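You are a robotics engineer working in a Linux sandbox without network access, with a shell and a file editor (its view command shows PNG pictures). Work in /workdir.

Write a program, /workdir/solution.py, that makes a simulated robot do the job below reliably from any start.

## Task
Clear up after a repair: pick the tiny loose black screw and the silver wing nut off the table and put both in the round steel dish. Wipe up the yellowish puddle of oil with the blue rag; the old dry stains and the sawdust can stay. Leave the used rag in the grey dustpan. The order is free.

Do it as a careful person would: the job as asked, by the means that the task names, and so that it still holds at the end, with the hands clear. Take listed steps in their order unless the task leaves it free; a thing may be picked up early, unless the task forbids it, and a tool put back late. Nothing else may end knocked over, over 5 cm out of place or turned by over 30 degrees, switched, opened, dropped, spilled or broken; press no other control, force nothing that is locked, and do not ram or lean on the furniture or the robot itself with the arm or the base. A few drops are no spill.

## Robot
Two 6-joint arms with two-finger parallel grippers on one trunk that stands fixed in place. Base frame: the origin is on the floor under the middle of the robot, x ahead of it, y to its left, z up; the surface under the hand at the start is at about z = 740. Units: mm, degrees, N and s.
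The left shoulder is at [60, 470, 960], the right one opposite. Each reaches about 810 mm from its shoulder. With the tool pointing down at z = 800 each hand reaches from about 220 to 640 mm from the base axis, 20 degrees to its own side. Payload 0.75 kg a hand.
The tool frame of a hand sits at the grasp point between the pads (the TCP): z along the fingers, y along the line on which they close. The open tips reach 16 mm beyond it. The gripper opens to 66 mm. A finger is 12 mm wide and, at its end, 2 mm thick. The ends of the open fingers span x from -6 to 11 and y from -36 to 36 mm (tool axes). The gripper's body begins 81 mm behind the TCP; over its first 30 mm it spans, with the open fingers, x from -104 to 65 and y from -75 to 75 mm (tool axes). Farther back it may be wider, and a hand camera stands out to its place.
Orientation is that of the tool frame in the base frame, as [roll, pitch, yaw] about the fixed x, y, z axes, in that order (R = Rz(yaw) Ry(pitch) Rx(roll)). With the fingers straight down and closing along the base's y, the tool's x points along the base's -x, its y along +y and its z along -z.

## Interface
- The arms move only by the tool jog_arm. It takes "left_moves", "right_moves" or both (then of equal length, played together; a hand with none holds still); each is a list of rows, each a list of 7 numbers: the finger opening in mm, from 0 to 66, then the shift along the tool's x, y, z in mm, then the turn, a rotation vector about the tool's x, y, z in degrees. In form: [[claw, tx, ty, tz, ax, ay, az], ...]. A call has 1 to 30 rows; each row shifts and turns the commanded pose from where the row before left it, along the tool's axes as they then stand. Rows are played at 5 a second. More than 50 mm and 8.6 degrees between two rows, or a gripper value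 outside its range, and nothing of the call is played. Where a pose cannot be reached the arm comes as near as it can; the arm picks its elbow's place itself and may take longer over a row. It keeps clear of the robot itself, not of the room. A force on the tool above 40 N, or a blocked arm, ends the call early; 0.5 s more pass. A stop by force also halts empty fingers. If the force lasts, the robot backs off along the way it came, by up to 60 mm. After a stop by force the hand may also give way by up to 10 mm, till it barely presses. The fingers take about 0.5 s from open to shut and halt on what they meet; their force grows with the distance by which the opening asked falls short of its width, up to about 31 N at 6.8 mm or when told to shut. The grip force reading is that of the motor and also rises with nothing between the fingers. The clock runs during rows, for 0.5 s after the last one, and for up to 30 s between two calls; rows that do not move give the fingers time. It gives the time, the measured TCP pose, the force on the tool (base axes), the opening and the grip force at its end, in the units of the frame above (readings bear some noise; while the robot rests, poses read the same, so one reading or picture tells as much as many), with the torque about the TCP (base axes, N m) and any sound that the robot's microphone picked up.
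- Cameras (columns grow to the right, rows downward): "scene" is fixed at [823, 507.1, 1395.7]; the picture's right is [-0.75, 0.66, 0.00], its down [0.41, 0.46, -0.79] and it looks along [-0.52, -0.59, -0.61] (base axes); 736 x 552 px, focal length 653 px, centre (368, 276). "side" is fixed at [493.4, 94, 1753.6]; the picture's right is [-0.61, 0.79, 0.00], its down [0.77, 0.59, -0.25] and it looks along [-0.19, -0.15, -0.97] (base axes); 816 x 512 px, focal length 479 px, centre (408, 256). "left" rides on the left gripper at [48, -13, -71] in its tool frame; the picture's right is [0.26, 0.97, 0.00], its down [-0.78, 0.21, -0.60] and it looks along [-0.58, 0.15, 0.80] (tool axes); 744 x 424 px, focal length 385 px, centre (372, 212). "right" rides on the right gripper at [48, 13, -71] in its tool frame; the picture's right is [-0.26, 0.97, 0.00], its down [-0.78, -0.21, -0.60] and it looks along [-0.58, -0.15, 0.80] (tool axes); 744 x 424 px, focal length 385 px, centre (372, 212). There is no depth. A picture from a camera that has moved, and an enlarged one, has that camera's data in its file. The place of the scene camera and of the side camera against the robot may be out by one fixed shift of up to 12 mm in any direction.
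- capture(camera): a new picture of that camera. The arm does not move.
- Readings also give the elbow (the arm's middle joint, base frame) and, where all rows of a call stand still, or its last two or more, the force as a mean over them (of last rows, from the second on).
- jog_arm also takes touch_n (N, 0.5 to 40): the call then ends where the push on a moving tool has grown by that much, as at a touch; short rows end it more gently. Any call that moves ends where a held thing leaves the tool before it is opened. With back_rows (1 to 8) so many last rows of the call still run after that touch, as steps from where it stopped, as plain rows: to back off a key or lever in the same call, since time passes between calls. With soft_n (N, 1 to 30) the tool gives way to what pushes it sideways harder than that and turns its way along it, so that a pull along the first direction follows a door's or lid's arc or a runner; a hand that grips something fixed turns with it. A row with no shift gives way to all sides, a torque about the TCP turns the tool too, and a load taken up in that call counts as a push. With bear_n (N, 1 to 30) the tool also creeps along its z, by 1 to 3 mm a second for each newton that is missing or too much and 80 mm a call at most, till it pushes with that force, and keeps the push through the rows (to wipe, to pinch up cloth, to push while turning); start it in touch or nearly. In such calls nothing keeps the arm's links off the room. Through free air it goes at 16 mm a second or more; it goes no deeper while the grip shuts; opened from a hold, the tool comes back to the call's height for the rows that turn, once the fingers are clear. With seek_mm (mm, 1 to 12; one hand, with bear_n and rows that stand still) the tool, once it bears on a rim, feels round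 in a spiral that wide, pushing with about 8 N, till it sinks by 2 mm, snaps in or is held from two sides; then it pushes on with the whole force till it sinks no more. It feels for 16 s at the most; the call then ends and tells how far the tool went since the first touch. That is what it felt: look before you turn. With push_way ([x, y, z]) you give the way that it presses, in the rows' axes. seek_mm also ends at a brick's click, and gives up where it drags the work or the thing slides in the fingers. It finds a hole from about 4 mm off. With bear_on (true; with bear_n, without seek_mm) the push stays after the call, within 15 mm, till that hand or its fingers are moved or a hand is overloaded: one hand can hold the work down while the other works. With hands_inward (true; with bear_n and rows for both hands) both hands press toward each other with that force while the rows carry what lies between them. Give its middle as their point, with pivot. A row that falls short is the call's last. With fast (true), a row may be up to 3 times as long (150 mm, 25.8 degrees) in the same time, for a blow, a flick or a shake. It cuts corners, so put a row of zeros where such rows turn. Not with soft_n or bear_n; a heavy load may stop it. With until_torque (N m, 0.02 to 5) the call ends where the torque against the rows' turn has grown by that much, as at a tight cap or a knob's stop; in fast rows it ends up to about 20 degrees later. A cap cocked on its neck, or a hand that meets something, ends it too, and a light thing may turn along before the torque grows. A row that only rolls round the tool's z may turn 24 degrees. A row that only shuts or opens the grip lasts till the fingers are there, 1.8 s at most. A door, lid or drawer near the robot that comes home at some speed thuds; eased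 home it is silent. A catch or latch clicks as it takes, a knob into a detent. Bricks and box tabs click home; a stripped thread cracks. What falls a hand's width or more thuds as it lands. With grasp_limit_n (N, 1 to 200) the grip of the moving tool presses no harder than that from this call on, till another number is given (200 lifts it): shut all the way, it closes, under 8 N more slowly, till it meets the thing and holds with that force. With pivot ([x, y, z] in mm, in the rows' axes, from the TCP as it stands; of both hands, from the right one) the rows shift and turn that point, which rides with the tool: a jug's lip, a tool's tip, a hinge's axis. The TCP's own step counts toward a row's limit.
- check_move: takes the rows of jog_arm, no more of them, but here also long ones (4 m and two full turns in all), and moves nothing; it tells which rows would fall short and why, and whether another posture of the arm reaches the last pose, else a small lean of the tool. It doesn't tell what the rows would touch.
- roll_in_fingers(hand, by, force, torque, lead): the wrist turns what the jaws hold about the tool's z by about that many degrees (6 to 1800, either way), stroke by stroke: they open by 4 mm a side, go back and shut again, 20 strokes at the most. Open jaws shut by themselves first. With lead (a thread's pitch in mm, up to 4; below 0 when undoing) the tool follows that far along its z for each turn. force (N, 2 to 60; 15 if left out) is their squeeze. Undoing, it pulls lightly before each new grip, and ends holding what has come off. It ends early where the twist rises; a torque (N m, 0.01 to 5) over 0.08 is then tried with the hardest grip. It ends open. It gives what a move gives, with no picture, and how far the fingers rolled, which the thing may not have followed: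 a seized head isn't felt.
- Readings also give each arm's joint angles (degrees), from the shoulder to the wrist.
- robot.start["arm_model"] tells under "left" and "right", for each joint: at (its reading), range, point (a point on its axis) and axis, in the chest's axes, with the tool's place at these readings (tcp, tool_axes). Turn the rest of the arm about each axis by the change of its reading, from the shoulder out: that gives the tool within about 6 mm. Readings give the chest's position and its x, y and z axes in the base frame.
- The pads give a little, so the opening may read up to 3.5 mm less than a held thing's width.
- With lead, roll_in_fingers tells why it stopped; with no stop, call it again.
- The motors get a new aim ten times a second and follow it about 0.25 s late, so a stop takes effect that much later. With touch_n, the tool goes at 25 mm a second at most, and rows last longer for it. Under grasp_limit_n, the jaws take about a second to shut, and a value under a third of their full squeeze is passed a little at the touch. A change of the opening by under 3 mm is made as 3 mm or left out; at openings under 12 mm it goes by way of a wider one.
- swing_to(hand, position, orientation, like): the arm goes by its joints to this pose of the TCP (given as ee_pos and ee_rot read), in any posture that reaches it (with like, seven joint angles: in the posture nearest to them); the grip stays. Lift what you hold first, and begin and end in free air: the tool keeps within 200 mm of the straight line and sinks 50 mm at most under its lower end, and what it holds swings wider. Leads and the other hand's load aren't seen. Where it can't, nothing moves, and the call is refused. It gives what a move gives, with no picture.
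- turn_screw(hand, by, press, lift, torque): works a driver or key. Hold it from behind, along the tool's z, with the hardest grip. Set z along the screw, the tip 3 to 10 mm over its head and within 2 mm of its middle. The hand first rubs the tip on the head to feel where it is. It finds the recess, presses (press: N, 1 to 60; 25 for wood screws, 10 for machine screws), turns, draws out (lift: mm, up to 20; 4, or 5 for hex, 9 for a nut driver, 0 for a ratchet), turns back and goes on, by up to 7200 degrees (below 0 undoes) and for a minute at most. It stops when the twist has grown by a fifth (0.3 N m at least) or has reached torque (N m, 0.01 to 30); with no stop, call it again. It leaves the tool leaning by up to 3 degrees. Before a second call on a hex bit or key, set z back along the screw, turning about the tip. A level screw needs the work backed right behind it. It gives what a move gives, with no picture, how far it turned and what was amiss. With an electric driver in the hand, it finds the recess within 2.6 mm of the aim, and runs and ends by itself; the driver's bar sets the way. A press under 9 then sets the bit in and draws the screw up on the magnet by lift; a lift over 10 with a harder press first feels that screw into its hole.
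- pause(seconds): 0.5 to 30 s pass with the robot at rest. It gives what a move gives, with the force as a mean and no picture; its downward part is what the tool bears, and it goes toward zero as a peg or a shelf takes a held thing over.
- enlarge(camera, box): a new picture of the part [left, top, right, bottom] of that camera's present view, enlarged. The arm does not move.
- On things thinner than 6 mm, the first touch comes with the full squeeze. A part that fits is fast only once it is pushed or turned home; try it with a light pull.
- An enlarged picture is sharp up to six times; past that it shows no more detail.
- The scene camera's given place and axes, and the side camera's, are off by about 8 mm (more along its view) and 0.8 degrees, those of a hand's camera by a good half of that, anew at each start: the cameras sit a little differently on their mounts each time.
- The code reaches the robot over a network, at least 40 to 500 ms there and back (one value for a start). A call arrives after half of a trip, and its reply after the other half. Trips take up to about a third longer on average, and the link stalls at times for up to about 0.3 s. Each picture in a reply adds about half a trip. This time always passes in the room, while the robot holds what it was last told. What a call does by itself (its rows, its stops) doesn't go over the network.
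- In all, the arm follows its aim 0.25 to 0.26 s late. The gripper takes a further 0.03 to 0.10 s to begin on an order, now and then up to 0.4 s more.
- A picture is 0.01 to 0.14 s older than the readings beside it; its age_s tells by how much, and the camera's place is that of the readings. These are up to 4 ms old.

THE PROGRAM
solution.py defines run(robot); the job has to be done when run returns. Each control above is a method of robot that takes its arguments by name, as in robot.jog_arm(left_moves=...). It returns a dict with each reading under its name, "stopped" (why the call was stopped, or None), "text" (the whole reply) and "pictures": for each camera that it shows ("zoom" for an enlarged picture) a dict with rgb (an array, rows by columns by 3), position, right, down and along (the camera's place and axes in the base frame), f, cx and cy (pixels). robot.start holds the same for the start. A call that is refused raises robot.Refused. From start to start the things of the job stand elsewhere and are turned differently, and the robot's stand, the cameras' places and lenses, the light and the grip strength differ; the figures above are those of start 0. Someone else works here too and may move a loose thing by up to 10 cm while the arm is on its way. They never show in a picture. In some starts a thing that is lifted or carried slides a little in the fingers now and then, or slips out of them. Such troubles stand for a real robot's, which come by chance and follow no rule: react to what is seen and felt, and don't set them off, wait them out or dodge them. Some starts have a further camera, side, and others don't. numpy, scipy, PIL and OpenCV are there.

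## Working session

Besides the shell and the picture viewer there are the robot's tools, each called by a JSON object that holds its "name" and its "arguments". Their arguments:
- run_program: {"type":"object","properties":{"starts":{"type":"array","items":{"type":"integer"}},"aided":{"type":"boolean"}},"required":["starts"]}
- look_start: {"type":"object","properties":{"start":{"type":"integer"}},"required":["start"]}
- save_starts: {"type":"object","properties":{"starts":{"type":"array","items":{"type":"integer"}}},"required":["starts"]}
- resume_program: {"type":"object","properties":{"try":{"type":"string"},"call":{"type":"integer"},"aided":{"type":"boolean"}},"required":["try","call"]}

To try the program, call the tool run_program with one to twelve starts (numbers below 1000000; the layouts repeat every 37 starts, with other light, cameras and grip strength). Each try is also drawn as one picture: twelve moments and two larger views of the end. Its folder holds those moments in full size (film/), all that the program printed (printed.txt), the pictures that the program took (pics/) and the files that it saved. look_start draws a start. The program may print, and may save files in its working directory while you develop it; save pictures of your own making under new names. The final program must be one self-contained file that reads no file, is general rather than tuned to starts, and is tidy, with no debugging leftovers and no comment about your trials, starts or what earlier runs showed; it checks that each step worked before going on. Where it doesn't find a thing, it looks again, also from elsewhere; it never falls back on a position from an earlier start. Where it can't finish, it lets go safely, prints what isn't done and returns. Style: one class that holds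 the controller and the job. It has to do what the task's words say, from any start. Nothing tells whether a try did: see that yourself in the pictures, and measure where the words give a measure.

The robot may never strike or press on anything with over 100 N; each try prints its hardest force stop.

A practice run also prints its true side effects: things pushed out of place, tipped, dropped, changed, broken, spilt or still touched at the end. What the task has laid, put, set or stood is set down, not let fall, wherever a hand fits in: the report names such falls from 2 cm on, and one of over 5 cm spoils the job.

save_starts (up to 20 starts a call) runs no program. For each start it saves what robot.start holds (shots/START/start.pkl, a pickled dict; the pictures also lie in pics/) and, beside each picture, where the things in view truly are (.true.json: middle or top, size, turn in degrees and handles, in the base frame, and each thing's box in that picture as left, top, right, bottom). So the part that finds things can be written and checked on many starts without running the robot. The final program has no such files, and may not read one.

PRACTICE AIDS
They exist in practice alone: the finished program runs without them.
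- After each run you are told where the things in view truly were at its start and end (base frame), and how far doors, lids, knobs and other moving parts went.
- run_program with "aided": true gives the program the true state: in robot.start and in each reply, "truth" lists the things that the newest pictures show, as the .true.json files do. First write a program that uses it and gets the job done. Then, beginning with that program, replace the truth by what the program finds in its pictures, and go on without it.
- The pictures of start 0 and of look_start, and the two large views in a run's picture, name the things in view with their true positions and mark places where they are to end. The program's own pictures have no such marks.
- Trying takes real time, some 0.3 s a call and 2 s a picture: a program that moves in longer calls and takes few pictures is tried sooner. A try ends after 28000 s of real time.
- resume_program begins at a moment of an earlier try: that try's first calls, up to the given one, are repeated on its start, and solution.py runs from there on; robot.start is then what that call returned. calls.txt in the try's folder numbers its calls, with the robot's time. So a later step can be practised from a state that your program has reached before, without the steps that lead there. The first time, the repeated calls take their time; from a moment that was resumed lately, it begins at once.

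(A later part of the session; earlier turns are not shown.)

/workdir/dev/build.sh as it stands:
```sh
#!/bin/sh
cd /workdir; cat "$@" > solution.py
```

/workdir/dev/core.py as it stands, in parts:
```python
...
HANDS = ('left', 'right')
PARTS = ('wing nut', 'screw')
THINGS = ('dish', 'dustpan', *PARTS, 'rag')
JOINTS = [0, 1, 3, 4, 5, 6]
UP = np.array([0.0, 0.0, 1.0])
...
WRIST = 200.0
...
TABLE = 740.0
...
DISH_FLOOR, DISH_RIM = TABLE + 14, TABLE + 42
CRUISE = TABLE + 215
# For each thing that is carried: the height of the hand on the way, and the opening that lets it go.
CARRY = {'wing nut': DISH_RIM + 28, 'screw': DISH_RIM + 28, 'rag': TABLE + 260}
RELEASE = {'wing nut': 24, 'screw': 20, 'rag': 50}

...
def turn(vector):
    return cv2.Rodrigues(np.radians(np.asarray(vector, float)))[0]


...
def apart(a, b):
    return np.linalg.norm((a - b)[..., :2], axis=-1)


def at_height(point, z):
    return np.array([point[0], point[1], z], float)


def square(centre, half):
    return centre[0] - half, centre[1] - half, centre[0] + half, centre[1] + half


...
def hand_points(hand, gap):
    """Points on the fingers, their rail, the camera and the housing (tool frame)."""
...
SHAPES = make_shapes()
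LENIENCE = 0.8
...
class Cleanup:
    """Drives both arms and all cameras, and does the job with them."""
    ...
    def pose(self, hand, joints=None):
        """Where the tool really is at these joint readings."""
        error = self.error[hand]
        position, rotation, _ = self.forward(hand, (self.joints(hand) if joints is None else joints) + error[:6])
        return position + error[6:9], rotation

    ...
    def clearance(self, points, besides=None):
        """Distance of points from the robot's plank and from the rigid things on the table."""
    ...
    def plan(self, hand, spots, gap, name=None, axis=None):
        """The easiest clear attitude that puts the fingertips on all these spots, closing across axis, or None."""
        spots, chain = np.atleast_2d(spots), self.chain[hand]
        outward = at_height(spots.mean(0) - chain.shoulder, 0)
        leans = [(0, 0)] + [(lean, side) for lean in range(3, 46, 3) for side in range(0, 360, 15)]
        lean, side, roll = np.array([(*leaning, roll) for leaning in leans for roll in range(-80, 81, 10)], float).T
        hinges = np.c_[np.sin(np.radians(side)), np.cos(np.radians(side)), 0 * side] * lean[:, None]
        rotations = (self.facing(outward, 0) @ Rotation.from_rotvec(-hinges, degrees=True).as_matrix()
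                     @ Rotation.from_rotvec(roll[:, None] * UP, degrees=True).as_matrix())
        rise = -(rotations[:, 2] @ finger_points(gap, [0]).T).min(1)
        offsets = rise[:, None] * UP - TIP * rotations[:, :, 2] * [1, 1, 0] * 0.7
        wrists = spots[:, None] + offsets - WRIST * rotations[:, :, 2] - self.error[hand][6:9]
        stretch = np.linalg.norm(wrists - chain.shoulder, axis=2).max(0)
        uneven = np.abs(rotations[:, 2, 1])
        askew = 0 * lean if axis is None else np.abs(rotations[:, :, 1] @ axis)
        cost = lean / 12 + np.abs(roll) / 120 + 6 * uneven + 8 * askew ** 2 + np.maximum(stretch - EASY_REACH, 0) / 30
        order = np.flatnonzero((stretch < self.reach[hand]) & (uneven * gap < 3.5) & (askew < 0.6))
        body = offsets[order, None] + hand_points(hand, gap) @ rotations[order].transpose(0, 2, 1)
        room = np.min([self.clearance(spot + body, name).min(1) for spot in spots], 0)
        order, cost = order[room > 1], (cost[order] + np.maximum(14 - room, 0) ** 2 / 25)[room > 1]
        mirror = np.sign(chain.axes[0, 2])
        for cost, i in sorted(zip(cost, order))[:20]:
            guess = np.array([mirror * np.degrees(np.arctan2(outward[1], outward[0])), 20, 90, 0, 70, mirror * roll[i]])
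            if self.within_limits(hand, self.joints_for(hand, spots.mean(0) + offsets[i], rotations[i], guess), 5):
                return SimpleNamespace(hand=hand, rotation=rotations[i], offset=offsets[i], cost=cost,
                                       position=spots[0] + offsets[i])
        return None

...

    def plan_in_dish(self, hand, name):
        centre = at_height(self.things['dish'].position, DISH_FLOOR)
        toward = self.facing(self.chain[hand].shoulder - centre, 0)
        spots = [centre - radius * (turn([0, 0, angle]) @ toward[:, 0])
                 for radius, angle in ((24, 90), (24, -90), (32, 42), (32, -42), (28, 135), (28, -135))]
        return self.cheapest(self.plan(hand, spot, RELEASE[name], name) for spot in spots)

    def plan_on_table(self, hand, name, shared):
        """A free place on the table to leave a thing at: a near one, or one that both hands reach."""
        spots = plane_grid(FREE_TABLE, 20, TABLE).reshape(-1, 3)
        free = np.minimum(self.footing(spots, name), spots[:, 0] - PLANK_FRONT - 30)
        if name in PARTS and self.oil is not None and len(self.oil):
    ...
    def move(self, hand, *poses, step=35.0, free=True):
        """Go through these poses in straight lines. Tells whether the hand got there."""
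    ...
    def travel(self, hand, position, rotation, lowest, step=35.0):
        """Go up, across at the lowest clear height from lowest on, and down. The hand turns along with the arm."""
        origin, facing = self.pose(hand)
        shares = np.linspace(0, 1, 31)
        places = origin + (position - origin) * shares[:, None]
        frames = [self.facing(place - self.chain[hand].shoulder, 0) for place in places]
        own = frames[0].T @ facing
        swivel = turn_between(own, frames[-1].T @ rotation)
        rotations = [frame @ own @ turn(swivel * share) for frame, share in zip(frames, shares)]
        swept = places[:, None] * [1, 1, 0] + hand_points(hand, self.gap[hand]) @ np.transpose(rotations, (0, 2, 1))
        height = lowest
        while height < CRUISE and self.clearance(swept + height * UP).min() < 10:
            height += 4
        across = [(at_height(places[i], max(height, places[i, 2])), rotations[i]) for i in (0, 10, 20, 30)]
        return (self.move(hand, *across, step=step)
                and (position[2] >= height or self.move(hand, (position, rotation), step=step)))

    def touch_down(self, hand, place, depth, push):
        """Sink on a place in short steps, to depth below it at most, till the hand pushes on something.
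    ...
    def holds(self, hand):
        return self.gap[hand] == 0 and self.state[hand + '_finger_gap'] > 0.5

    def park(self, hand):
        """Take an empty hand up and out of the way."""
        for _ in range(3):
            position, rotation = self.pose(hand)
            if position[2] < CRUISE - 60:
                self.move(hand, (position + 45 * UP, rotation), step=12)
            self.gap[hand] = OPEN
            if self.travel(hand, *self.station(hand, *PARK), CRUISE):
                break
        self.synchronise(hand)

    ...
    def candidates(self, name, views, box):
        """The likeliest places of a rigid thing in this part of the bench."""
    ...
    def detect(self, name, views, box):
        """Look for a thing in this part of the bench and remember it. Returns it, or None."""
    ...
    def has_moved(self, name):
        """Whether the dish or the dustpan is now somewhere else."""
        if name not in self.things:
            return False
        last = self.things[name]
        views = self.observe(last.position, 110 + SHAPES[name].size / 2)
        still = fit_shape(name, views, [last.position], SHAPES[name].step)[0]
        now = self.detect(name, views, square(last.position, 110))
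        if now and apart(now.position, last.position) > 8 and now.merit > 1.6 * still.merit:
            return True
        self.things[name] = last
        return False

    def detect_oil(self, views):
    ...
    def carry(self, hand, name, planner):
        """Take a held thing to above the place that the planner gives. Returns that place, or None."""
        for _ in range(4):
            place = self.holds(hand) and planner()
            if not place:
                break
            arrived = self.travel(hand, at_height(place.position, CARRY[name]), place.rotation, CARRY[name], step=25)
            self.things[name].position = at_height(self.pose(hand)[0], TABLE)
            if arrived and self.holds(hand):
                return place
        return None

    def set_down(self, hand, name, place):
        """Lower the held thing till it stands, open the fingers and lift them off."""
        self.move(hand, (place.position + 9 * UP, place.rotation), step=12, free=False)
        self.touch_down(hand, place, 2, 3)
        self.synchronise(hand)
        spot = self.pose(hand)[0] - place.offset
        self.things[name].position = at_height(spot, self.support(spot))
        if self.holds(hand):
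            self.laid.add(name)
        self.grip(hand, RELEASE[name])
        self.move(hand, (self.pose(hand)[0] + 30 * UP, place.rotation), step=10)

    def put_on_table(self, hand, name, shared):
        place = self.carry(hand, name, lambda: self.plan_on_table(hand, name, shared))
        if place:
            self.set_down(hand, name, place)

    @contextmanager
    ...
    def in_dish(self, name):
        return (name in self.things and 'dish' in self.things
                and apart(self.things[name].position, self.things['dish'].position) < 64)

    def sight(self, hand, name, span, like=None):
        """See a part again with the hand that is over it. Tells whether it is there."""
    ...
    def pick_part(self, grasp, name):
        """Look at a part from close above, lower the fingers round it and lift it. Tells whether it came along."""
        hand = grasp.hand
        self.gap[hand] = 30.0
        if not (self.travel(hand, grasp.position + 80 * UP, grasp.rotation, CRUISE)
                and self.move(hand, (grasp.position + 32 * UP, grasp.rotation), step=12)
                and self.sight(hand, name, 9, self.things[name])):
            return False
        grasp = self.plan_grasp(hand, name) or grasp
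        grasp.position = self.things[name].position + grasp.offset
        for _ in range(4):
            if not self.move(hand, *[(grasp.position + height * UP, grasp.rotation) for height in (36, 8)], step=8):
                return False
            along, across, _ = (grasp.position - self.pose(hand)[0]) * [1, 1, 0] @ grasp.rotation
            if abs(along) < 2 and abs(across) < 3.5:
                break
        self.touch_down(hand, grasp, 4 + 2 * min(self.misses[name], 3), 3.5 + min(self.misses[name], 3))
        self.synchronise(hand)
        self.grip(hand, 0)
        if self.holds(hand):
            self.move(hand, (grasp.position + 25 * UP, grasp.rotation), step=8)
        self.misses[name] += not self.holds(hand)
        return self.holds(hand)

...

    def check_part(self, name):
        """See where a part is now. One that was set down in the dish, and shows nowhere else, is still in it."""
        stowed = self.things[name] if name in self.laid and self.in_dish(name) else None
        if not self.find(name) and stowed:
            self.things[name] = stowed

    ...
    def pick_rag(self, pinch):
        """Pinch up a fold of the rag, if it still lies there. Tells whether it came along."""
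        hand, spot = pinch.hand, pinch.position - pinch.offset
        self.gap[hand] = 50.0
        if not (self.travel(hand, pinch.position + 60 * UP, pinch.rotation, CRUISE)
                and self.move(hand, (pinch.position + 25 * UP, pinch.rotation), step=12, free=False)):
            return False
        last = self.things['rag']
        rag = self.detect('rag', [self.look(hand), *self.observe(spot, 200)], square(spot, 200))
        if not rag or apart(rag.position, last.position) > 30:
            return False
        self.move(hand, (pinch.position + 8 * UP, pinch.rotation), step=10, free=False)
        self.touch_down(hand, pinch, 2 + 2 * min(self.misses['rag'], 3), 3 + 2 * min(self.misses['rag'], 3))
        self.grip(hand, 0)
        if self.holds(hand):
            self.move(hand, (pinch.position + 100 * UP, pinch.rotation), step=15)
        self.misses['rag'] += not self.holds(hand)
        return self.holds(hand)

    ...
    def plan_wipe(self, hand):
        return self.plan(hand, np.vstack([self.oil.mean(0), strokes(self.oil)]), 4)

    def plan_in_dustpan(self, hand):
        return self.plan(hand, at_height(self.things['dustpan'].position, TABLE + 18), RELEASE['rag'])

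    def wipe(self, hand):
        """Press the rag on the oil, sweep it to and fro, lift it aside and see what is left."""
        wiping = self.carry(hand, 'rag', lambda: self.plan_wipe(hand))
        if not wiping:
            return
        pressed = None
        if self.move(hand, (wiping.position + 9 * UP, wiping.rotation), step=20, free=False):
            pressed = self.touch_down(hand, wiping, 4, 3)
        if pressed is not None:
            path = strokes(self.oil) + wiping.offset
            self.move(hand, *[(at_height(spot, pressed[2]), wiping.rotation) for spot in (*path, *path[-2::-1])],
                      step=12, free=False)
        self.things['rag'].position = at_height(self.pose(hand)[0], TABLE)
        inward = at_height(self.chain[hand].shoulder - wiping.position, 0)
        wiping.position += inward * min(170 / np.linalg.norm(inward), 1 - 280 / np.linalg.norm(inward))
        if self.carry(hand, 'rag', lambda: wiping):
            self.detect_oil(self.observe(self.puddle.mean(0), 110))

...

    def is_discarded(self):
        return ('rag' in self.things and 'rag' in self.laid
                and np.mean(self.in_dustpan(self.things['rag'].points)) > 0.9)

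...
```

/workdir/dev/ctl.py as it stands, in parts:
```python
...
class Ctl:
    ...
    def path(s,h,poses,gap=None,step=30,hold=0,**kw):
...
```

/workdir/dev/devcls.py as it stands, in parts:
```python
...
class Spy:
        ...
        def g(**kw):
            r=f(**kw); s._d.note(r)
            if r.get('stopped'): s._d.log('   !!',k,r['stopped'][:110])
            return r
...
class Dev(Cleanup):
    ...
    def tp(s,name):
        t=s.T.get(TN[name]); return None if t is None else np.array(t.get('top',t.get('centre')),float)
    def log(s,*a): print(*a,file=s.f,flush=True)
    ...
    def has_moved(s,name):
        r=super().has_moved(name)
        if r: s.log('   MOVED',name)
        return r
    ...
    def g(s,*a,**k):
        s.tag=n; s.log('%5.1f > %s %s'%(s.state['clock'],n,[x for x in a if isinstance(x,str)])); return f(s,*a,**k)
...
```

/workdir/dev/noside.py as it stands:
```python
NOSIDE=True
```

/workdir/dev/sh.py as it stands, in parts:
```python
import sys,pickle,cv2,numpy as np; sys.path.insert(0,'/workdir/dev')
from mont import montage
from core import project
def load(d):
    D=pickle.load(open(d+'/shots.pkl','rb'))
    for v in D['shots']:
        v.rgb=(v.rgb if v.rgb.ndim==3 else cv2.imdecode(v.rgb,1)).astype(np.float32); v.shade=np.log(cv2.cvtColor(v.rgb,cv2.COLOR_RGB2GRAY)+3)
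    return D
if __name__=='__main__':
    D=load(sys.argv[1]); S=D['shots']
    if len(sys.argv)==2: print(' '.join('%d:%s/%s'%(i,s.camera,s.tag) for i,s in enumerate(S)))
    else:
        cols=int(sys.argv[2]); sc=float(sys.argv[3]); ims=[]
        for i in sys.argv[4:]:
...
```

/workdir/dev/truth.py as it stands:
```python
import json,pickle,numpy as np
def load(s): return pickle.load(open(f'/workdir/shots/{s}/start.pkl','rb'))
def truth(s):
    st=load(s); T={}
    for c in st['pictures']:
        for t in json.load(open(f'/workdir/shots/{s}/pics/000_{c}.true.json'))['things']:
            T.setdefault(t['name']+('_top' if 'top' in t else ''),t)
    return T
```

```bash
cd /workdir; python - <<'E'
s=open('dev/core.py').read()
def rep(a,b,n=1):
    global s
    assert s.count(a)==n,(a,s.count(a)); s=s.replace(a,b)
rep('''        now = self.detect(name, views, square(last.position, 110))
        if now and apart(now.position, last.position) > 8 and now.merit > 1.6 * still.merit:
            return True
        self.things[name] = last
        return False
''','''        now = self.candidates(name, views, square(last.position, 110))[0]
        if (apart(now.position, last.position) > 8 and now.merit > 1.6 * still.merit
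                and now.score > SHAPES[name].sure * LENIENCE):
            self.things[name] = now
        return self.things[name] is now

    def disturbed(self, hand):
        """Whether the dish or the dustpan, if near enough to get in this hand's way, is now somewhere else."""
        here = self.pose(hand)[0]
        return any([self.has_moved(name) for name in VESSELS
                    if name in self.things and apart(here, self.things[name].position) < SHAPES[name].size + 150])
''')
rep("THINGS = ('dish', 'dustpan', *PARTS, 'rag')","VESSELS = ('dish', 'dustpan')\nTHINGS = (*VESSELS, *PARTS, 'rag')")
rep("{'wing nut': DISH_RIM + 28, 'screw': DISH_RIM + 28,","{'wing nut': DISH_RIM + 30, 'screw': DISH_RIM + 30,")
rep('''        across = [(at_height(places[i], max(height, places[i, 2])), rotations[i]) for i in (0, 10, 20, 30)]
        return (self.move(hand, *across, step=step)
                and (position[2] >= height or self.move(hand, (position, rotation), step=step)))
''','''        up, *across = [(at_height(places[i], max(height, places[i, 2])), rotations[i]) for i in (0, 10, 20, 30)]
        return ((origin[2] > height - 2 or self.move(hand, up, step=step)) and self.move(hand, *across, step=step)
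                and (position[2] >= height or self.move(hand, (position, rotation), step=step)))

    def approach(self, hand, place, heights, free=True):
        """Go down toward a place in stages, with a look round after each. Tells whether the way stayed clear."""
        return all(self.move(hand, (place.position + height * UP, place.rotation), step=14, free=free)
                   and not self.disturbed(hand) for height in heights)
''')
rep('''            if arrived and self.holds(hand):
                return place
''','''            if arrived and self.holds(hand) and not self.disturbed(hand):
                return place
''')
rep('''    def set_down(self, hand, name, place):
        """Lower the held thing till it stands, open the fingers and lift them off."""
        self.move(hand, (place.position + 9 * UP, place.rotation), step=12, free=False)
        self.touch_down(hand, place, 2, 3)
''','''    def lower(self, hand, name, planner):
        """Bring a held thing to just above the place that the planner gives. Returns that place, or None."""
        for _ in range(3):
            place = self.carry(hand, name, planner)
            if not place or (self.approach(hand, place, STAGES[name], free=name in PARTS) and self.holds(hand)):
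                return place
        return None

    def set_down(self, hand, name, planner):
        """Stand the held thing where the planner says and lift the fingers off it. Tells whether that was done."""
        place = self.lower(hand, name, planner)
        if not place:
            return False
        self.touch_down(hand, place, 2, 3)
''')
rep('''        self.move(hand, (self.pose(hand)[0] + 30 * UP, place.rotation), step=10)

    def put_on_table(self, hand, name, shared):
        place = self.carry(hand, name, lambda: self.plan_on_table(hand, name, shared))
        if place:
            self.set_down(hand, name, place)
''','''        self.move(hand, (self.pose(hand)[0] + 30 * UP, place.rotation), step=10)
        return True

    def put_on_table(self, hand, name, shared):
        self.set_down(hand, name, lambda: self.plan_on_table(hand, name, shared))
''')
rep('''# For each thing that is carried: the height of the hand on the way, and the opening that lets it go.
''','''# For each thing that is carried: the hand's height on the way, its stops on the way down, the opening that lets go.
''')
rep("RELEASE = {","STAGES = {'wing nut': (10,), 'screw': (10,), 'rag': (110, 50, 10)}\nRELEASE = {")
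rep('''        if not (self.travel(hand, grasp.position + 80 * UP, grasp.rotation, CRUISE)
                and self.move(hand, (grasp.position + 32 * UP, grasp.rotation), step=12)
                and self.sight(hand, name, 9, self.things[name])):
''','''        if not (self.travel(hand, grasp.position + 110 * UP, grasp.rotation, CRUISE)
                and self.approach(hand, grasp, (62, 32)) and self.sight(hand, name, 9, self.things[name])):
''')
rep('''        for _ in range(4):
            if not self.move(hand, *[(grasp.position + height * UP, grasp.rotation) for height in (36, 8)], step=8):
                return False
            along, across, _ = (grasp.position - self.pose(hand)[0]) * [1, 1, 0] @ grasp.rotation
            if abs(along) < 2 and abs(across) < 3.5:
                break
''','''        for _ in range(4):
            if not self.move(hand, *[(grasp.position + height * UP, grasp.rotation) for height in (36, 8)], step=8):
                return False
            along, across, _ = (grasp.position - self.pose(hand)[0]) * [1, 1, 0] @ grasp.rotation
            if self.disturbed(hand):
                return False
            if abs(along) < 2 and abs(across) < 3.5:
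                break
''')
i=s.index("        for _ in range(3):\n            place = self.carry(hand, name, lambda: self.plan_in_dish(hand, name))"); j=s.index("    def check_part")
s=s[:i]+'''        if self.set_down(hand, name, lambda: self.plan_in_dish(hand, name)):
            return self.sight(hand, name, 12) and self.in_dish(name)
        self.put_on_table(hand, name, shared=True)
        return False

'''+s[j:]
rep('''        if not (self.travel(hand, pinch.position + 60 * UP, pinch.rotation, CRUISE)
                and self.move(hand, (pinch.position + 25 * UP, pinch.rotation), step=12, free=False)):
''','''        if not (self.travel(hand, pinch.position + 110 * UP, pinch.rotation, CRUISE)
                and self.approach(hand, pinch, (62, 25), free=False)):
''')
rep('''        wiping = self.carry(hand, 'rag', lambda: self.plan_wipe(hand))
        if not wiping:
            return
        pressed = None
        if self.move(hand, (wiping.position + 9 * UP, wiping.rotation), step=20, free=False):
            pressed = self.touch_down(hand, wiping, 4, 3)
        if pressed''','''        wiping = self.lower(hand, 'rag', lambda: self.plan_wipe(hand))
        if not wiping:
            return
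        pressed = self.touch_down(hand, wiping, 4, 3)
        if pressed''')
i=s.index("        for _ in range(3):\n            place = self.carry(hand, 'rag', lambda: self.plan_in_dustpan(hand))"); j=s.index("    def is_discarded")
s=s[:i]+'''        if not self.set_down(hand, 'rag', lambda: self.plan_in_dustpan(hand)):
            self.put_on_table(hand, 'rag', shared=True)

'''+s[j:]
open('dev/core.py','w').write(s)
d=open('dev/devcls.py').read()
d=d.replace("if r: s.log('   MOVED',name)","if r: s.log('   MOVED',name,s.things[name].position.round(0),round(s.things[name].score,2),s.tp(name))")
open('dev/devcls.py','w').write(d)
E
awk 'length>120{print FILENAME": "FNR": "length}' dev/core.py; sed -n '/# Carrying/,/# The job/p' dev/core.py
```

```text
    # Carrying

    def carry(self, hand, name, planner):
        """Take a held thing to above the place that the planner gives. Returns that place, or None."""
        for _ in range(4):
            place = self.holds(hand) and planner()
            if not place:
                break
            arrived = self.travel(hand, at_height(place.position, CARRY[name]), place.rotation, CARRY[name], step=25)
            self.things[name].position = at_height(self.pose(hand)[0], TABLE)
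            if arrived and self.holds(hand) and not self.disturbed(hand):
                return place
        return None

    def lower(self, hand, name, planner):
        """Bring a held thing to just above the place that the planner gives. Returns that place, or None."""
        for _ in range(3):
            place = self.carry(hand, name, planner)
            if not place or (self.approach(hand, place, STAGES[name], free=name in PARTS) and self.holds(hand)):
                return place
        return None

    def set_down(self, hand, name, planner):
        """Stand the held thing where the planner says and lift the fingers off it. Tells whether that was done."""
        place = self.lower(hand, name, planner)
        if not place:
            return False
        self.touch_down(hand, place, 2, 3)
        self.synchronise(hand)
        spot = self.pose(hand)[0] - place.offset
        self.things[name].position = at_height(spot, self.support(spot))
        if self.holds(hand):
            self.laid.add(name)
        self.grip(hand, RELEASE[name])
        self.move(hand, (self.pose(hand)[0] + 30 * UP, place.rotation), step=10)
        return True

    def put_on_table(self, hand, name, shared):
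        self.set_down(hand, name, lambda: self.plan_on_table(hand, name, shared))

    @contextmanager
    def handling(self, hand, name):
        """While a hand is at a thing. However that ends, what it still holds is set down and the hand is parked."""
        self.busy = hand
        self.laid.discard(name)
        try:
            yield
        finally:
            with suppress(self.robot.Refused):
                self.put_on_table(hand, name, shared=False)
            if self.gap[hand] == 0:
                self.grip(hand, RELEASE[name])
            self.park(hand)
            self.busy = None

    # The screw and the wing nut

    def in_dish(self, name):
        return (name in self.things and 'dish' in self.things
                and apart(self.things[name].position, self.things['dish'].position) < 64)

    def sight(self, hand, name, span, like=None):
        """See a part again with the hand that is over it. Tells whether it is there."""
        place = self.things[name].position
        views = self.zoom(hand, place, span + SHAPES[name].size)
        part = examine(name, views, place, span, like) if views else None
        if part and part.score > SHAPES[name].sure * LENIENCE:
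            self.things[name] = part
        return self.things[name] is part

    def plan_grasp(self, hand, name):
        return self.plan(hand, self.things[name].position, 30, name, self.things[name].axis)

    def pick_part(self, grasp, name):
        """Look at a part from close above, lower the fingers round it and lift it. Tells whether it came along."""
        hand = grasp.hand
        self.gap[hand] = 30.0
        if not (self.travel(hand, grasp.position + 110 * UP, grasp.rotation, CRUISE)
                and self.approach(hand, grasp, (62, 32)) and self.sight(hand, name, 9, self.things[name])):
            return False
        grasp = self.plan_grasp(hand, name) or grasp
        grasp.position = self.things[name].position + grasp.offset
        for _ in range(4):
            if not self.move(hand, *[(grasp.position + height * UP, grasp.rotation) for height in (36, 8)], step=8):
                return False
            along, across, _ = (grasp.position - self.pose(hand)[0]) * [1, 1, 0] @ grasp.rotation
            if self.disturbed(hand):
                return False
            if abs(along) < 2 and abs(across) < 3.5:
                break
        self.touch_down(hand, grasp, 4 + 2 * min(self.misses[name], 3), 3.5 + min(self.misses[name], 3))
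        self.synchronise(hand)
        self.grip(hand, 0)
        if self.holds(hand):
            self.move(hand, (grasp.position + 25 * UP, grasp.rotation), step=8)
        self.misses[name] += not self.holds(hand)
        return self.holds(hand)

    def put_in_dish(self, hand, name):
        """Set the held part down in the dish, or for the other hand. Tells whether it is then seen in the dish."""
        if self.set_down(hand, name, lambda: self.plan_in_dish(hand, name)):
            return self.sight(hand, name, 12) and self.in_dish(name)
        self.put_on_table(hand, name, shared=True)
        return False

    def check_part(self, name):
        """See where a part is now. One that was set down in the dish, and shows nowhere else, is still in it."""
        stowed = self.things[name] if name in self.laid and self.in_dish(name) else None
        if not self.find(name) and stowed:
            self.things[name] = stowed

    def stow_part(self, name):
        """Put a part in the dish, by way of the other hand if need be."""
        for _ in range(9):
            if name not in self.things or 'dish' not in self.things or self.in_dish(name):
                break
            grasp = self.easiest((self.plan_grasp(hand, name) for hand in HANDS),
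                                 lambda hand: self.plan_in_dish(hand, name))
            if not grasp:
                break
            with self.handling(grasp.hand, name):
                seen = self.pick_part(grasp, name) and self.put_in_dish(grasp.hand, name)
            if self.has_moved('dish') or not seen:
                self.check_part(name)

    # The rag

    def plan_pinch(self, hand):
        rag = self.things['rag']
        merit = np.minimum(rag.depth, 35) - 0.5 * apart(rag.points, rag.position)
        merit -= 2 * np.maximum(apart(rag.points, self.chain[hand].shoulder) - 685, 0)
        merit -= 2 * np.maximum(30 - self.clearance(rag.points), 0)
        for i in np.argsort(-merit)[:400:40]:
            pinch = self.plan(hand, at_height(rag.points[i], self.support(rag.points[i]) + 2), 50)
            if pinch and rag.depth[i] > 8:
                pinch.cost += apart(rag.points[i], rag.position) / 10
                return pinch
        return None

    def pick_rag(self, pinch):
        """Pinch up a fold of the rag, if it still lies there. Tells whether it came along."""
        hand, spot = pinch.hand, pinch.position - pinch.offset
        self.gap[hand] = 50.0
        if not (self.travel(hand, pinch.position + 110 * UP, pinch.rotation, CRUISE)
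                and self.approach(hand, pinch, (62, 25), free=False)):
            return False
        last = self.things['rag']
        rag = self.detect('rag', [self.look(hand), *self.observe(spot, 200)], square(spot, 200))
        if not rag or apart(rag.position, last.position) > 30:
            return False
        self.move(hand, (pinch.position + 8 * UP, pinch.rotation), step=10, free=False)
        self.touch_down(hand, pinch, 2 + 2 * min(self.misses['rag'], 3), 3 + 2 * min(self.misses['rag'], 3))
        self.grip(hand, 0)
        if self.holds(hand):
            self.move(hand, (pinch.position + 100 * UP, pinch.rotation), step=15)
        self.misses['rag'] += not self.holds(hand)
        return self.holds(hand)

    def is_wiped(self):
        return self.oil is not None and len(self.oil) < 3

    def plan_wipe(self, hand):
        return self.plan(hand, np.vstack([self.oil.mean(0), strokes(self.oil)]), 4)

    def plan_in_dustpan(self, hand):
        return self.plan(hand, at_height(self.things['dustpan'].position, TABLE + 18), RELEASE['rag'])

    def wipe(self, hand):
        """Press the rag on the oil, sweep it to and fro, lift it aside and see what is left."""
        wiping = self.lower(hand, 'rag', lambda: self.plan_wipe(hand))
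        if not wiping:
            return
        pressed = self.touch_down(hand, wiping, 4, 3)
        if pressed is not None:
            path = strokes(self.oil) + wiping.offset
            self.move(hand, *[(at_height(spot, pressed[2]), wiping.rotation) for spot in (*path, *path[-2::-1])],
                      step=12, free=False)
        self.things['rag'].position = at_height(self.pose(hand)[0], TABLE)
        inward = at_height(self.chain[hand].shoulder - wiping.position, 0)
        wiping.position += inward * min(170 / np.linalg.norm(inward), 1 - 280 / np.linalg.norm(inward))
        if self.carry(hand, 'rag', lambda: wiping):
            self.detect_oil(self.observe(self.puddle.mean(0), 110))

    def put_in_dustpan(self, hand):
        """Set the rag down in the dustpan, or for the other hand."""
        if not self.set_down(hand, 'rag', lambda: self.plan_in_dustpan(hand)):
            self.put_on_table(hand, 'rag', shared=True)

    def is_discarded(self):
        return ('rag' in self.things and 'rag' in self.laid
                and np.mean(self.in_dustpan(self.things['rag'].points)) > 0.9)

    def use_rag(self):
        """Wipe up the oil and leave the rag in the dustpan, passing it between the hands if need be."""
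        wipes = 0
        for _ in range(9):
            wet = self.oil is not None and not self.is_wiped() and wipes < 6
            if 'rag' not in self.things or (not wet and (self.is_discarded() or 'dustpan' not in self.things)):
                break
            pinch = self.easiest(map(self.plan_pinch, HANDS), self.plan_wipe if wet else self.plan_in_dustpan)
            if not pinch:
                break
            hand = pinch.hand
            with self.handling(hand, 'rag'):
                if self.pick_rag(pinch):
                    while wet and self.holds(hand) and self.plan_wipe(hand):
                        self.wipe(hand)
                        wipes += 1
                        wet = not self.is_wiped() and wipes < 6
                    if wet:
                        self.put_on_table(hand, 'rag', shared=True)
                    elif 'dustpan' in self.things:
                        self.put_in_dustpan(hand)
            self.has_moved('dustpan')
            self.find('rag')
            if self.puddle is not None:
                self.detect_oil(self.observe(self.puddle.mean(0), 110))

    # The job
```

```bash
cd /workdir; python - <<'E'
s=open('dev/core.py').read()
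def rep(a,b,n=1):
    global s
    assert s.count(a)==n,(a,s.count(a)); s=s.replace(a,b)
rep("for lean in range(3, 46, 3) for side in range(0, 360, 15)]",
    "for lean in range(3, 64, 3) for side in range(0, 360, 15)]")
rep('''        body = offsets[order, None] + hand_points(hand, gap) @ rotations[order].transpose(0, 2, 1)
        room = np.min([self.clearance(spot + body, name).min(1) for spot in spots], 0)
''','''        points = hand_points(hand, gap)
        body = offsets[order, None] + points @ rotations[order].transpose(0, 2, 1)
        above_table = spots[0, 2] + body[:, points[:, 2] < -40, 2].min(1) - TABLE - 6
        room = np.min([above_table, *(self.clearance(spot + body, name).min(1) for spot in spots)], 0)
''')
rep('''    def plan_in_dish(self, hand, name):
        centre = at_height(self.things['dish'].position, DISH_FLOOR)
''','''    def plan_in_dish(self, hand, name):
        """A place on the dish's floor; only if neither hand fits in that far, one a little above it."""
        for height in (0, 10, 20):
            plans = {h: self.plan_at_level(h, name, DISH_FLOOR + height) for h in HANDS}
            if any(plans.values()):
                break
        return plans[hand]

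    def plan_at_level(self, hand, name, level):
        centre = at_height(self.things['dish'].position, level)
''')
rep("((24, 90), (24, -90), (32, 42), (32, -42), (28, 135), (28, -135))]","((24, 90), (24, -90), (32, 42), (32, -42), (28, 135), (28, -135))]")
open('dev/core.py','w').write(s)
E
cat > dev/env.py <<'E'
import sys,time; sys.path.insert(0,'/workdir/dev')
from ev1 import *
c=Cleanup(SimpleNamespace(start=truth.load(0)))
for d in (450,550,600,650,680,700,720,740,760,780,800):
    p=at_height(c.chain['right'].shoulder+d*turn([0,0,30])[:,0],TABLE); c.things={'dish':SimpleNamespace(position=p)}; o=''; t=time.time()
    for name in PARTS:
        pl=c.plan_in_dish('right',name)
        if pl:
            sp=pl.position-pl.offset; w=np.linalg.norm(pl.position-WRIST*pl.rotation[:,2]-c.chain['right'].shoulder)
            o+=' | %s lean %.0f h %.0f str %.0f cost %.1f %s'%(name,np.degrees(np.arccos(-pl.rotation[2,2])),sp[2]-DISH_FLOOR,w,pl.cost,(sp-p)[:2]@turn([0,0,30])[:2,:2])
            c.things[name]=SimpleNamespace(position=at_height(sp,DISH_FLOOR))
        else: o+=' | None'
    c.things={}; g=c.plan('right',p,30); o+=' | table '+('%.0f'%np.degrees(np.arccos(-g.rotation[2,2])) if g else 'None')
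    print(d,o,'%.1fs'%(time.time()-t))
E
export OMP_NUM_THREADS=1 OPENBLAS_NUM_THREADS=1; /usr/bin/time -f %MKB python dev/env.py || python dev/env.py
```

```text
450  | wing nut lean 0 h 0 str 451 cost 0.0 [  0. -24.] | screw lean 0 h 0 str 451 cost 0.0 [-0. 24.] | table 0 0.6s
550  | wing nut lean 0 h 0 str 551 cost 0.0 [  0. -24.] | screw lean 0 h 0 str 551 cost 0.0 [-0. 24.] | table 0 0.5s
600  | wing nut lean 0 h 0 str 577 cost 1.0 [-23.8 -21.4] | screw lean 3 h 0 str 571 cost 1.4 [-23.8  21.4] | table 12 0.3s
650  | wing nut lean 30 h 0 str 565 cost 2.8 [ 19.8 -19.8] | screw lean 21 h 0 str 575 cost 3.0 [-0. 24.] | table 27 0.2s
680  | wing nut lean 30 h 0 str 579 cost 4.3 [  0. -24.] | screw lean 30 h 0 str 579 cost 4.4 [-0. 24.] | table 36 0.2s
700  | wing nut lean 36 h 0 str 577 cost 6.5 [  0. -24.] | screw lean 39 h 0 str 574 cost 5.7 [-0. 24.] | table 42 0.2s
720  | wing nut lean 45 h 0 str 573 cost 10.7 [  0. -24.] | screw lean 45 h 0 str 573 cost 9.8 [-0. 24.] | table None 0.2s
740  | wing nut lean 42 h 10 str 576 cost 7.2 [-23.8 -21.4] | screw lean 42 h 10 str 576 cost 7.4 [-23.8  21.4] | table None 0.4s
760  | wing nut lean 54 h 20 str 568 cost 7.6 [-23.8 -21.4] | screw lean 51 h 20 str 574 cost 7.0 [-23.8  21.4] | table None 0.5s
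780  | None | None | table None 0.6s
800  | None | None | table None 0.4sbash: /usr/bin/time: No such file or directory
```

```bash
cd /workdir; printf 'import os\nNOSIDE=int(os.getcwd().split("start")[-1])%%2==1\n' > dev/noside.py; dev/build.sh dev/core.py dev/devcls.py dev/noside.py; cat > dev/pickstarts.py <<'E'
import sys,random
random.seed(int(sys.argv[1])); print([37*random.randrange(30,26000)+int(l) for l in sys.argv[2:]])
E
python dev/pickstarts.py 1 2 3 5 6 7 8 10; python dev/pickstarts.py 2 11 12 13 15 16 18 19 21;  python dev/pickstarts.py 3 23 24 26 27 28 31 34 35
```

```text
[163986, 691200, 927114, 77595, 310363, 144049, 601778]
[69682, 112159, 104020, 438872, 206106, 893420, 813094, 374720]
[289622, 719637, 660957, 159238, 449652, 733334, 575865, 759756]
```

{"name": "run_program", "arguments": {"starts": [661,163986,691200,927114,77595,310363,144049,601778], "aided": true}}

```text
start 661: the program ran to its end; ended at 278 s after 228 calls; force stops 0; side effects: none; picture: runs/018_start661/film.png
truly, at the start (base frame, mm): hex socket screw middle [387.0, -209.0, 748.0], turned -30.0 degrees; steel parts dish middle [587.0, -20.0, 761.0], turned 2.0 degrees; wing nut middle [480.0, -27.0, 750.0], turned 42.0 degrees; shop rag middle [647.0, 187.0, 751.0], its own corners [[675.0, 214.0, 741.0], [747.0, 154.0, 741.0], [656.0, 79.0, 765.0], [529.0, 230.0, 741.0]], 54% lying open; dustpan top [338.0, 363.0, 745.0], turned -92.0 degrees; dustpan middle [340.0, 401.0, 772.0], turned -92.0 degrees; lid middle [600.0, 420.0, 899.0], turned -90.0 degrees
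truly, at the end (base frame, mm): hex socket screw middle [568.0, -9.0, 758.0], turned -30.0 degrees; steel parts dish middle [587.0, -20.0, 761.0], turned 2.0 degrees; wing nut middle [603.0, -40.0, 764.0], turned 53.0 degrees; shop rag middle [340.0, 377.0, 756.0], its own corners [[328.0, 379.0, 744.0], [368.0, 388.0, 744.0], [319.0, 311.0, 748.0], [295.0, 359.0, 755.0]], 22% lying open; dustpan top [338.0, 363.0, 745.0], turned -92.0 degrees; lid middle [600.0, 420.0, 899.0], turned -90.0 degrees; dustpan middle [340.0, 401.0, 772.0], turned -92.0 degrees; paint tin middle [600.0, 420.0, 818.0], turned -90.0 degrees
truly, parts that move: multimeter dial turns from -60 (shut) to 60 (open) degrees: -60 at the start, -60 to -60 on the way, -60 at the end; degreaser bottle trigger turns from 0 (shut) to 20 (open) degrees: -0 at the start, -0 to -0 on the way, -0 at the end
Done.

start 163986: the program ran to its end; ended at 1191 s after 1455 calls; force stops 0; side effects: rag was laid on the spill, not wiped over it; picture: runs/018_start163986/film.png
truly, at the start (base frame, mm): hex socket screw middle [282.0, -156.0, 748.0], turned -123.0 degrees; steel parts dish middle [507.0, 18.0, 761.0], turned 18.0 degrees; wing nut middle [371.0, -86.0, 750.0], turned 90.0 degrees; shop rag middle [597.0, 237.0, 751.0], its own corners [[625.0, 264.0, 741.0], [697.0, 204.0, 741.0], [606.0, 129.0, 765.0], [479.0, 280.0, 741.0]], 54% lying open; dustpan top [330.0, 340.0, 745.0], turned 90.0 degrees; dustpan middle [330.0, 302.0, 772.0], turned 90.0 degrees; lid middle [550.0, 470.0, 899.0], turned -90.0 degrees; nine-volt battery middle [650.0, -150.0, 764.0], turned -76.0 degrees; nine-volt battery middle [660.0, -100.0, 764.0], turned -111.0 degrees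; paint tin middle [550.0, 470.0, 818.0], turned -90.0 degrees; multimeter dial middle [636.0, -290.0, 779.0], turned to -60.0 degrees (shut -60.0, open 60.0); multimeter middle [650.0, -290.0, 757.0], turned -90.0 degrees
truly, at the end (base frame, mm): hex socket screw middle [524.0, -1.0, 758.0], turned 142.0 degrees; steel parts dish middle [507.0, 18.0, 761.0], turned 18.0 degrees; wing nut middle [499.0, 38.0, 764.0], turned 78.0 degrees; shop rag middle [596.0, 237.0, 751.0], its own corners [[625.0, 264.0, 741.0], [697.0, 204.0, 741.0], [605.0, 129.0, 765.0], [479.0, 280.0, 741.0]], 54% lying open; dustpan top [330.0, 340.0, 745.0], turned 90.0 degrees; lid middle [550.0, 470.0, 899.0], turned -90.0 degrees; dustpan middle [330.0, 302.0, 772.0], turned 90.0 degrees; paint tin middle [550.0, 470.0, 818.0], turned -90.0 degrees
truly, parts that move: multimeter dial turns from -60 (shut) to 60 (open) degrees: -60 at the start, -60 to -60 on the way, -60 at the end; degreaser bottle trigger turns from 0 (shut) to 20 (open) degrees: -0 at the start, -0 to -0 on the way, -0 at the end
Not done: the oil is not wiped up; the rag is not in the dustpan.

start 691200: the program ran to its end; ended at 501 s after 325 calls; force stops 0; side effects: none; picture: runs/018_start691200/film.png
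truly, at the start (base frame, mm): hex socket screw middle [251.0, -250.0, 748.0], turned -19.0 degrees; steel parts dish middle [552.0, -73.0, 761.0], turned -104.0 degrees; wing nut middle [439.0, -81.0, 750.0], turned -87.0 degrees; shop rag middle [597.0, 137.0, 751.0], its own corners [[625.0, 164.0, 741.0], [697.0, 104.0, 741.0], [606.0, 28.0, 765.0], [479.0, 180.0, 741.0]], 54% lying open; dustpan top [320.0, 249.0, 745.0], turned -87.0 degrees; nine-volt battery middle [650.0, -250.0, 764.0], turned -76.0 degrees; multimeter dial middle [636.0, -390.0, 779.0], turned to -60.0 degrees (shut -60.0, open 60.0); nine-volt battery middle [660.0, -200.0, 764.0], turned -111.0 degrees; multimeter middle [650.0, -390.0, 757.0], turned -90.0 degrees; dustpan middle [318.0, 287.0, 772.0], turned -87.0 degrees; old nail middle [759.0, -216.0, 774.0], turned -95.0 degrees; old nail middle [783.0, -163.0, 774.0], turned -95.0 degrees; lid middle [550.0, 370.0, 899.0], turned -90.0 degrees
truly, at the end (base frame, mm): hex socket screw middle [522.0, -67.0, 758.0], turned -113.0 degrees; steel parts dish middle [552.0, -73.0, 761.0], turned -104.0 degrees; wing nut middle [567.0, -89.0, 764.0], turned -144.0 degrees; shop rag middle [322.0, 250.0, 756.0], its own corners [[283.0, 253.0, 745.0], [351.0, 293.0, 745.0], [293.0, 182.0, 751.0], [279.0, 270.0, 745.0]], 20% lying open; dustpan top [320.0, 249.0, 745.0], turned -87.0 degrees; lid middle [550.0, 370.0, 899.0], turned -90.0 degrees; paint tin middle [550.0, 370.0, 818.0], turned -90.0 degrees; dustpan middle [318.0, 287.0, 772.0], turned -87.0 degrees; multimeter dial middle [636.0, -390.0, 779.0], turned to -60.0 degrees (shut -60.0, open 60.0)
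truly, parts that move: multimeter dial turns from -60 (shut) to 60 (open) degrees: -60 at the start, -60 to -60 on the way, -60 at the end; degreaser bottle trigger turns from 0 (shut) to 20 (open) degrees: -0 at the start, -0 to -0 on the way, -0 at the end
Done.

start 927114: the program ran to its end; ended at 290 s after 283 calls; force stops 0; side effects: none; picture: runs/018_start927114/film.png
truly, at the start (base frame, mm): hex socket screw middle [304.0, -262.0, 748.0], turned 131.0 degrees; steel parts dish middle [507.0, -26.0, 761.0], turned -177.0 degrees; wing nut middle [396.0, -158.0, 750.0], turned 120.0 degrees; shop rag middle [597.0, 187.0, 751.0], its own corners [[625.0, 214.0, 741.0], [697.0, 154.0, 741.0], [606.0, 78.0, 765.0], [479.0, 230.0, 741.0]], 54% lying open; dustpan top [330.0, 290.0, 745.0], turned 90.0 degrees; dustpan middle [330.0, 252.0, 772.0], turned 90.0 degrees
truly, at the end (base frame, mm): hex socket screw middle [510.0, -66.0, 758.0], turned -146.0 degrees; steel parts dish middle [507.0, -26.0, 761.0], turned -177.0 degrees; wing nut middle [542.0, -22.0, 764.0], turned 41.0 degrees; shop rag middle [345.0, 308.0, 756.0], its own corners [[318.0, 319.0, 745.0], [402.0, 333.0, 748.0], [316.0, 280.0, 744.0], [284.0, 290.0, 745.0]], 20% lying open; dustpan top [330.0, 290.0, 745.0], turned 90.0 degrees; lid middle [550.0, 420.0, 899.0], turned -90.0 degrees; dustpan middle [330.0, 252.0, 772.0], turned 90.0 degrees; paint tin middle [550.0, 420.0, 818.0], turned -90.0 degrees
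truly, parts that move: multimeter dial turns from -60 (shut) to 60 (open) degrees: -60 at the start, -60 to -60 on the way, -60 at the end; degreaser bottle trigger turns from 0 (shut) to 20 (open) degrees: -0 at the start, -0 to -0 on the way, -0 at the end
Done.

start 77595: the program ran to its end; ended at 320 s after 239 calls; force stops 0; side effects: none; picture: runs/018_start77595/film.png
truly, at the start (base frame, mm): hex socket screw middle [444.0, -165.0, 748.0], turned 157.0 degrees; steel parts dish middle [582.0, -126.0, 761.0], turned -90.0 degrees; wing nut middle [398.0, -81.0, 750.0], turned 134.0 degrees; shop rag middle [647.0, 237.0, 751.0], its own corners [[675.0, 264.0, 741.0], [747.0, 204.0, 741.0], [656.0, 128.0, 765.0], [530.0, 280.0, 741.0]], 54% lying open; dustpan top [380.0, 340.0, 745.0], turned 90.0 degrees; dustpan middle [380.0, 302.0, 772.0], turned 90.0 degrees; lid middle [600.0, 470.0, 899.0], turned -90.0 degrees; paint tin middle [600.0, 470.0, 818.0], turned -90.0 degrees; nine-volt battery middle [700.0, -150.0, 764.0], turned -76.0 degrees; nine-volt battery middle [710.0, -100.0, 764.0], turned -111.0 degrees
truly, at the end (base frame, mm): hex socket screw middle [558.0, -100.0, 758.0], turned -90.0 degrees; steel parts dish middle [582.0, -126.0, 761.0], turned -90.0 degrees; wing nut middle [578.0, -159.0, 764.0], turned 71.0 degrees; shop rag middle [385.0, 350.0, 757.0], its own corners [[369.0, 357.0, 745.0], [440.0, 371.0, 747.0], [360.0, 311.0, 744.0], [322.0, 303.0, 744.0]], 21% lying open; dustpan top [380.0, 340.0, 745.0], turned 90.0 degrees; lid middle [600.0, 470.0, 899.0], turned -90.0 degrees; dustpan middle [380.0, 302.0, 772.0], turned 90.0 degrees; paint tin middle [600.0, 470.0, 818.0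], turned -90.0 degrees
truly, parts that move: multimeter dial turns from -60 (shut) to 60 (open) degrees: -60 at the start, -60 to -60 on the way, -60 at the end; degreaser bottle trigger turns from 0 (shut) to 20 (open) degrees: -0 at the start, -0 to -0 on the way, -0 at the end
Done.

start 310363: the program ran to its end; ended at 380 s after 305 calls; force stops 0; side effects: none; picture: runs/018_start310363/film.png
truly, at the start (base frame, mm): steel parts dish middle [534.0, -18.0, 761.0], turned -178.0 degrees; wing nut middle [419.0, -72.0, 750.0], turned -9.0 degrees; shop rag middle [597.0, 237.0, 751.0], its own corners [[625.0, 264.0, 741.0], [697.0, 204.0, 741.0], [606.0, 129.0, 765.0], [479.0, 280.0, 741.0]], 54% lying open; dustpan top [302.0, 282.0, 745.0], turned 92.0 degrees; dustpan middle [303.0, 244.0, 772.0], turned 92.0 degrees; multimeter dial middle [636.0, -290.0, 779.0], turned to -60.0 degrees (shut -60.0, open 60.0); multimeter middle [650.0, -290.0, 757.0], turned -90.0 degrees; lid middle [550.0, 470.0, 899.0], turned -90.0 degrees
truly, at the end (base frame, mm): hex socket screw middle [517.0, -6.0, 758.0], turned -1.0 degrees; steel parts dish middle [534.0, -18.0, 761.0], turned -178.0 degrees; wing nut middle [568.0, -16.0, 764.0], turned 44.0 degrees; shop rag middle [322.0, 305.0, 757.0], its own corners [[359.0, 312.0, 745.0], [313.0, 240.0, 745.0], [292.0, 276.0, 755.0], [258.0, 280.0, 745.0]], 19% lying open; dustpan top [302.0, 282.0, 745.0], turned 91.0 degrees; lid middle [550.0, 470.0, 899.0], turned -90.0 degrees; paint tin middle [550.0, 470.0, 818.0], turned -90.0 degrees; dustpan middle [303.0, 244.0, 772.0], turned 91.0 degrees
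truly, parts that move: multimeter dial turns from -60 (shut) to 60 (open) degrees: -60 at the start, -60 to -60 on the way, -60 at the end; degreaser bottle trigger turns from 0 (shut) to 20 (open) degrees: -0 at the start, -0 to -0 on the way, -0 at the end
Done.

start 144049: the program ran to its end; ended at 296 s after 249 calls; force stops 0; side effects: none; picture: runs/018_start144049/film.png
truly, at the start (base frame, mm): hex socket screw middle [423.0, -186.0, 748.0], turned -31.0 degrees; steel parts dish middle [509.0, 13.0, 761.0], turned 99.0 degrees; wing nut middle [460.0, -109.0, 750.0], turned 173.0 degrees; shop rag middle [597.0, 237.0, 751.0], its own corners [[625.0, 264.0, 741.0], [697.0, 204.0, 741.0], [606.0, 129.0, 765.0], [479.0, 280.0, 741.0]], 54% lying open; dustpan top [330.0, 340.0, 745.0], turned 90.0 degrees; dustpan middle [330.0, 302.0, 772.0], turned 90.0 degrees; nine-volt battery middle [650.0, -150.0, 764.0], turned -76.0 degrees; nine-volt battery middle [660.0, -100.0, 764.0], turned -111.0 degrees; multimeter dial middle [636.0, -290.0, 779.0], turned to -60.0 degrees (shut -60.0, open 60.0); multimeter middle [650.0, -290.0, 757.0], turned -90.0 degrees
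truly, at the end (base frame, mm): hex socket screw middle [493.0, 21.0, 758.0], turned -6.0 degrees; steel parts dish middle [509.0, 13.0, 761.0], turned 99.0 degrees; wing nut middle [543.0, 18.0, 764.0], turned -134.0 degrees; shop rag middle [335.0, 345.0, 756.0], its own corners [[321.0, 380.0, 745.0], [382.0, 380.0, 746.0], [309.0, 305.0, 744.0], [313.0, 327.0, 744.0]], 21% lying open; dustpan top [330.0, 340.0, 745.0], turned 90.0 degrees; lid middle [550.0, 470.0, 899.0], turned -90.0 degrees; dustpan middle [330.0, 302.0, 772.0], turned 90.0 degrees; paint tin middle [550.0, 470.0, 818.0], turned -90.0 degrees
truly, parts that move: multimeter dial turns from -60 (shut) to 60 (open) degrees: -60 at the start, -60 to -60 on the way, -60 at the end; degreaser bottle trigger turns from 0 (shut) to 20 (open) degrees: -0 at the start, -0 to -0 on the way, -0 at the end
Done.

start 601778: the program ran to its end; ended at 313 s after 309 calls; force stops 0; side effects: none; picture: runs/018_start601778/film.png
truly, at the start (base frame, mm): hex socket screw middle [321.0, -179.0, 748.0], turned -49.0 degrees; steel parts dish middle [530.0, 50.0, 761.0], turned -90.0 degrees; wing nut middle [424.0, 23.0, 750.0], turned -144.0 degrees; shop rag middle [597.0, 287.0, 751.0], its own corners [[625.0, 314.0, 741.0], [697.0, 254.0, 741.0], [606.0, 179.0, 765.0], [479.0, 330.0, 741.0]], 54% lying open; dustpan top [327.0, 373.0, 745.0], turned -94.0 degrees; dustpan middle [330.0, 411.0, 772.0], turned -94.0 degrees; nine-volt battery middle [650.0, -100.0, 764.0], turned -76.0 degrees; nine-volt battery middle [660.0, -50.0, 764.0], turned -111.0 degrees; multimeter dial middle [636.0, -240.0, 779.0], turned to -60.0 degrees (shut -60.0, open 60.0); lid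 middle [550.0, 520.0, 899.0], turned -90.0 degrees; multimeter middle [650.0, -240.0, 757.0], turned -90.0 degrees; paint tin middle [550.0, 520.0, 818.0], turned -90.0 degrees
truly, at the end (base frame, mm): hex socket screw middle [513.0, 61.0, 758.0], turned -29.0 degrees; steel parts dish middle [530.0, 50.0, 761.0], turned -90.0 degrees; wing nut middle [547.0, 66.0, 764.0], turned 140.0 degrees; shop rag middle [337.0, 396.0, 757.0], its own corners [[327.0, 419.0, 744.0], [386.0, 341.0, 745.0], [318.0, 344.0, 747.0], [282.0, 430.0, 744.0]], 20% lying open; dustpan top [327.0, 373.0, 745.0], turned -94.0 degrees; lid middle [550.0, 520.0, 899.0], turned -90.0 degrees; dustpan middle [330.0, 411.0, 772.0], turned -94.0 degrees; paint tin middle [550.0, 520.0, 818.0], turned -90.0 degrees
truly, parts that move: multimeter dial turns from -60 (shut) to 60 (open) degrees: -60 at the start, -60 to -60 on the way, -60 at the end; degreaser bottle trigger turns from 0 (shut) to 20 (open) degrees: -0 at the start, -0 to -0 on the way, -0 at the end
Done.
```

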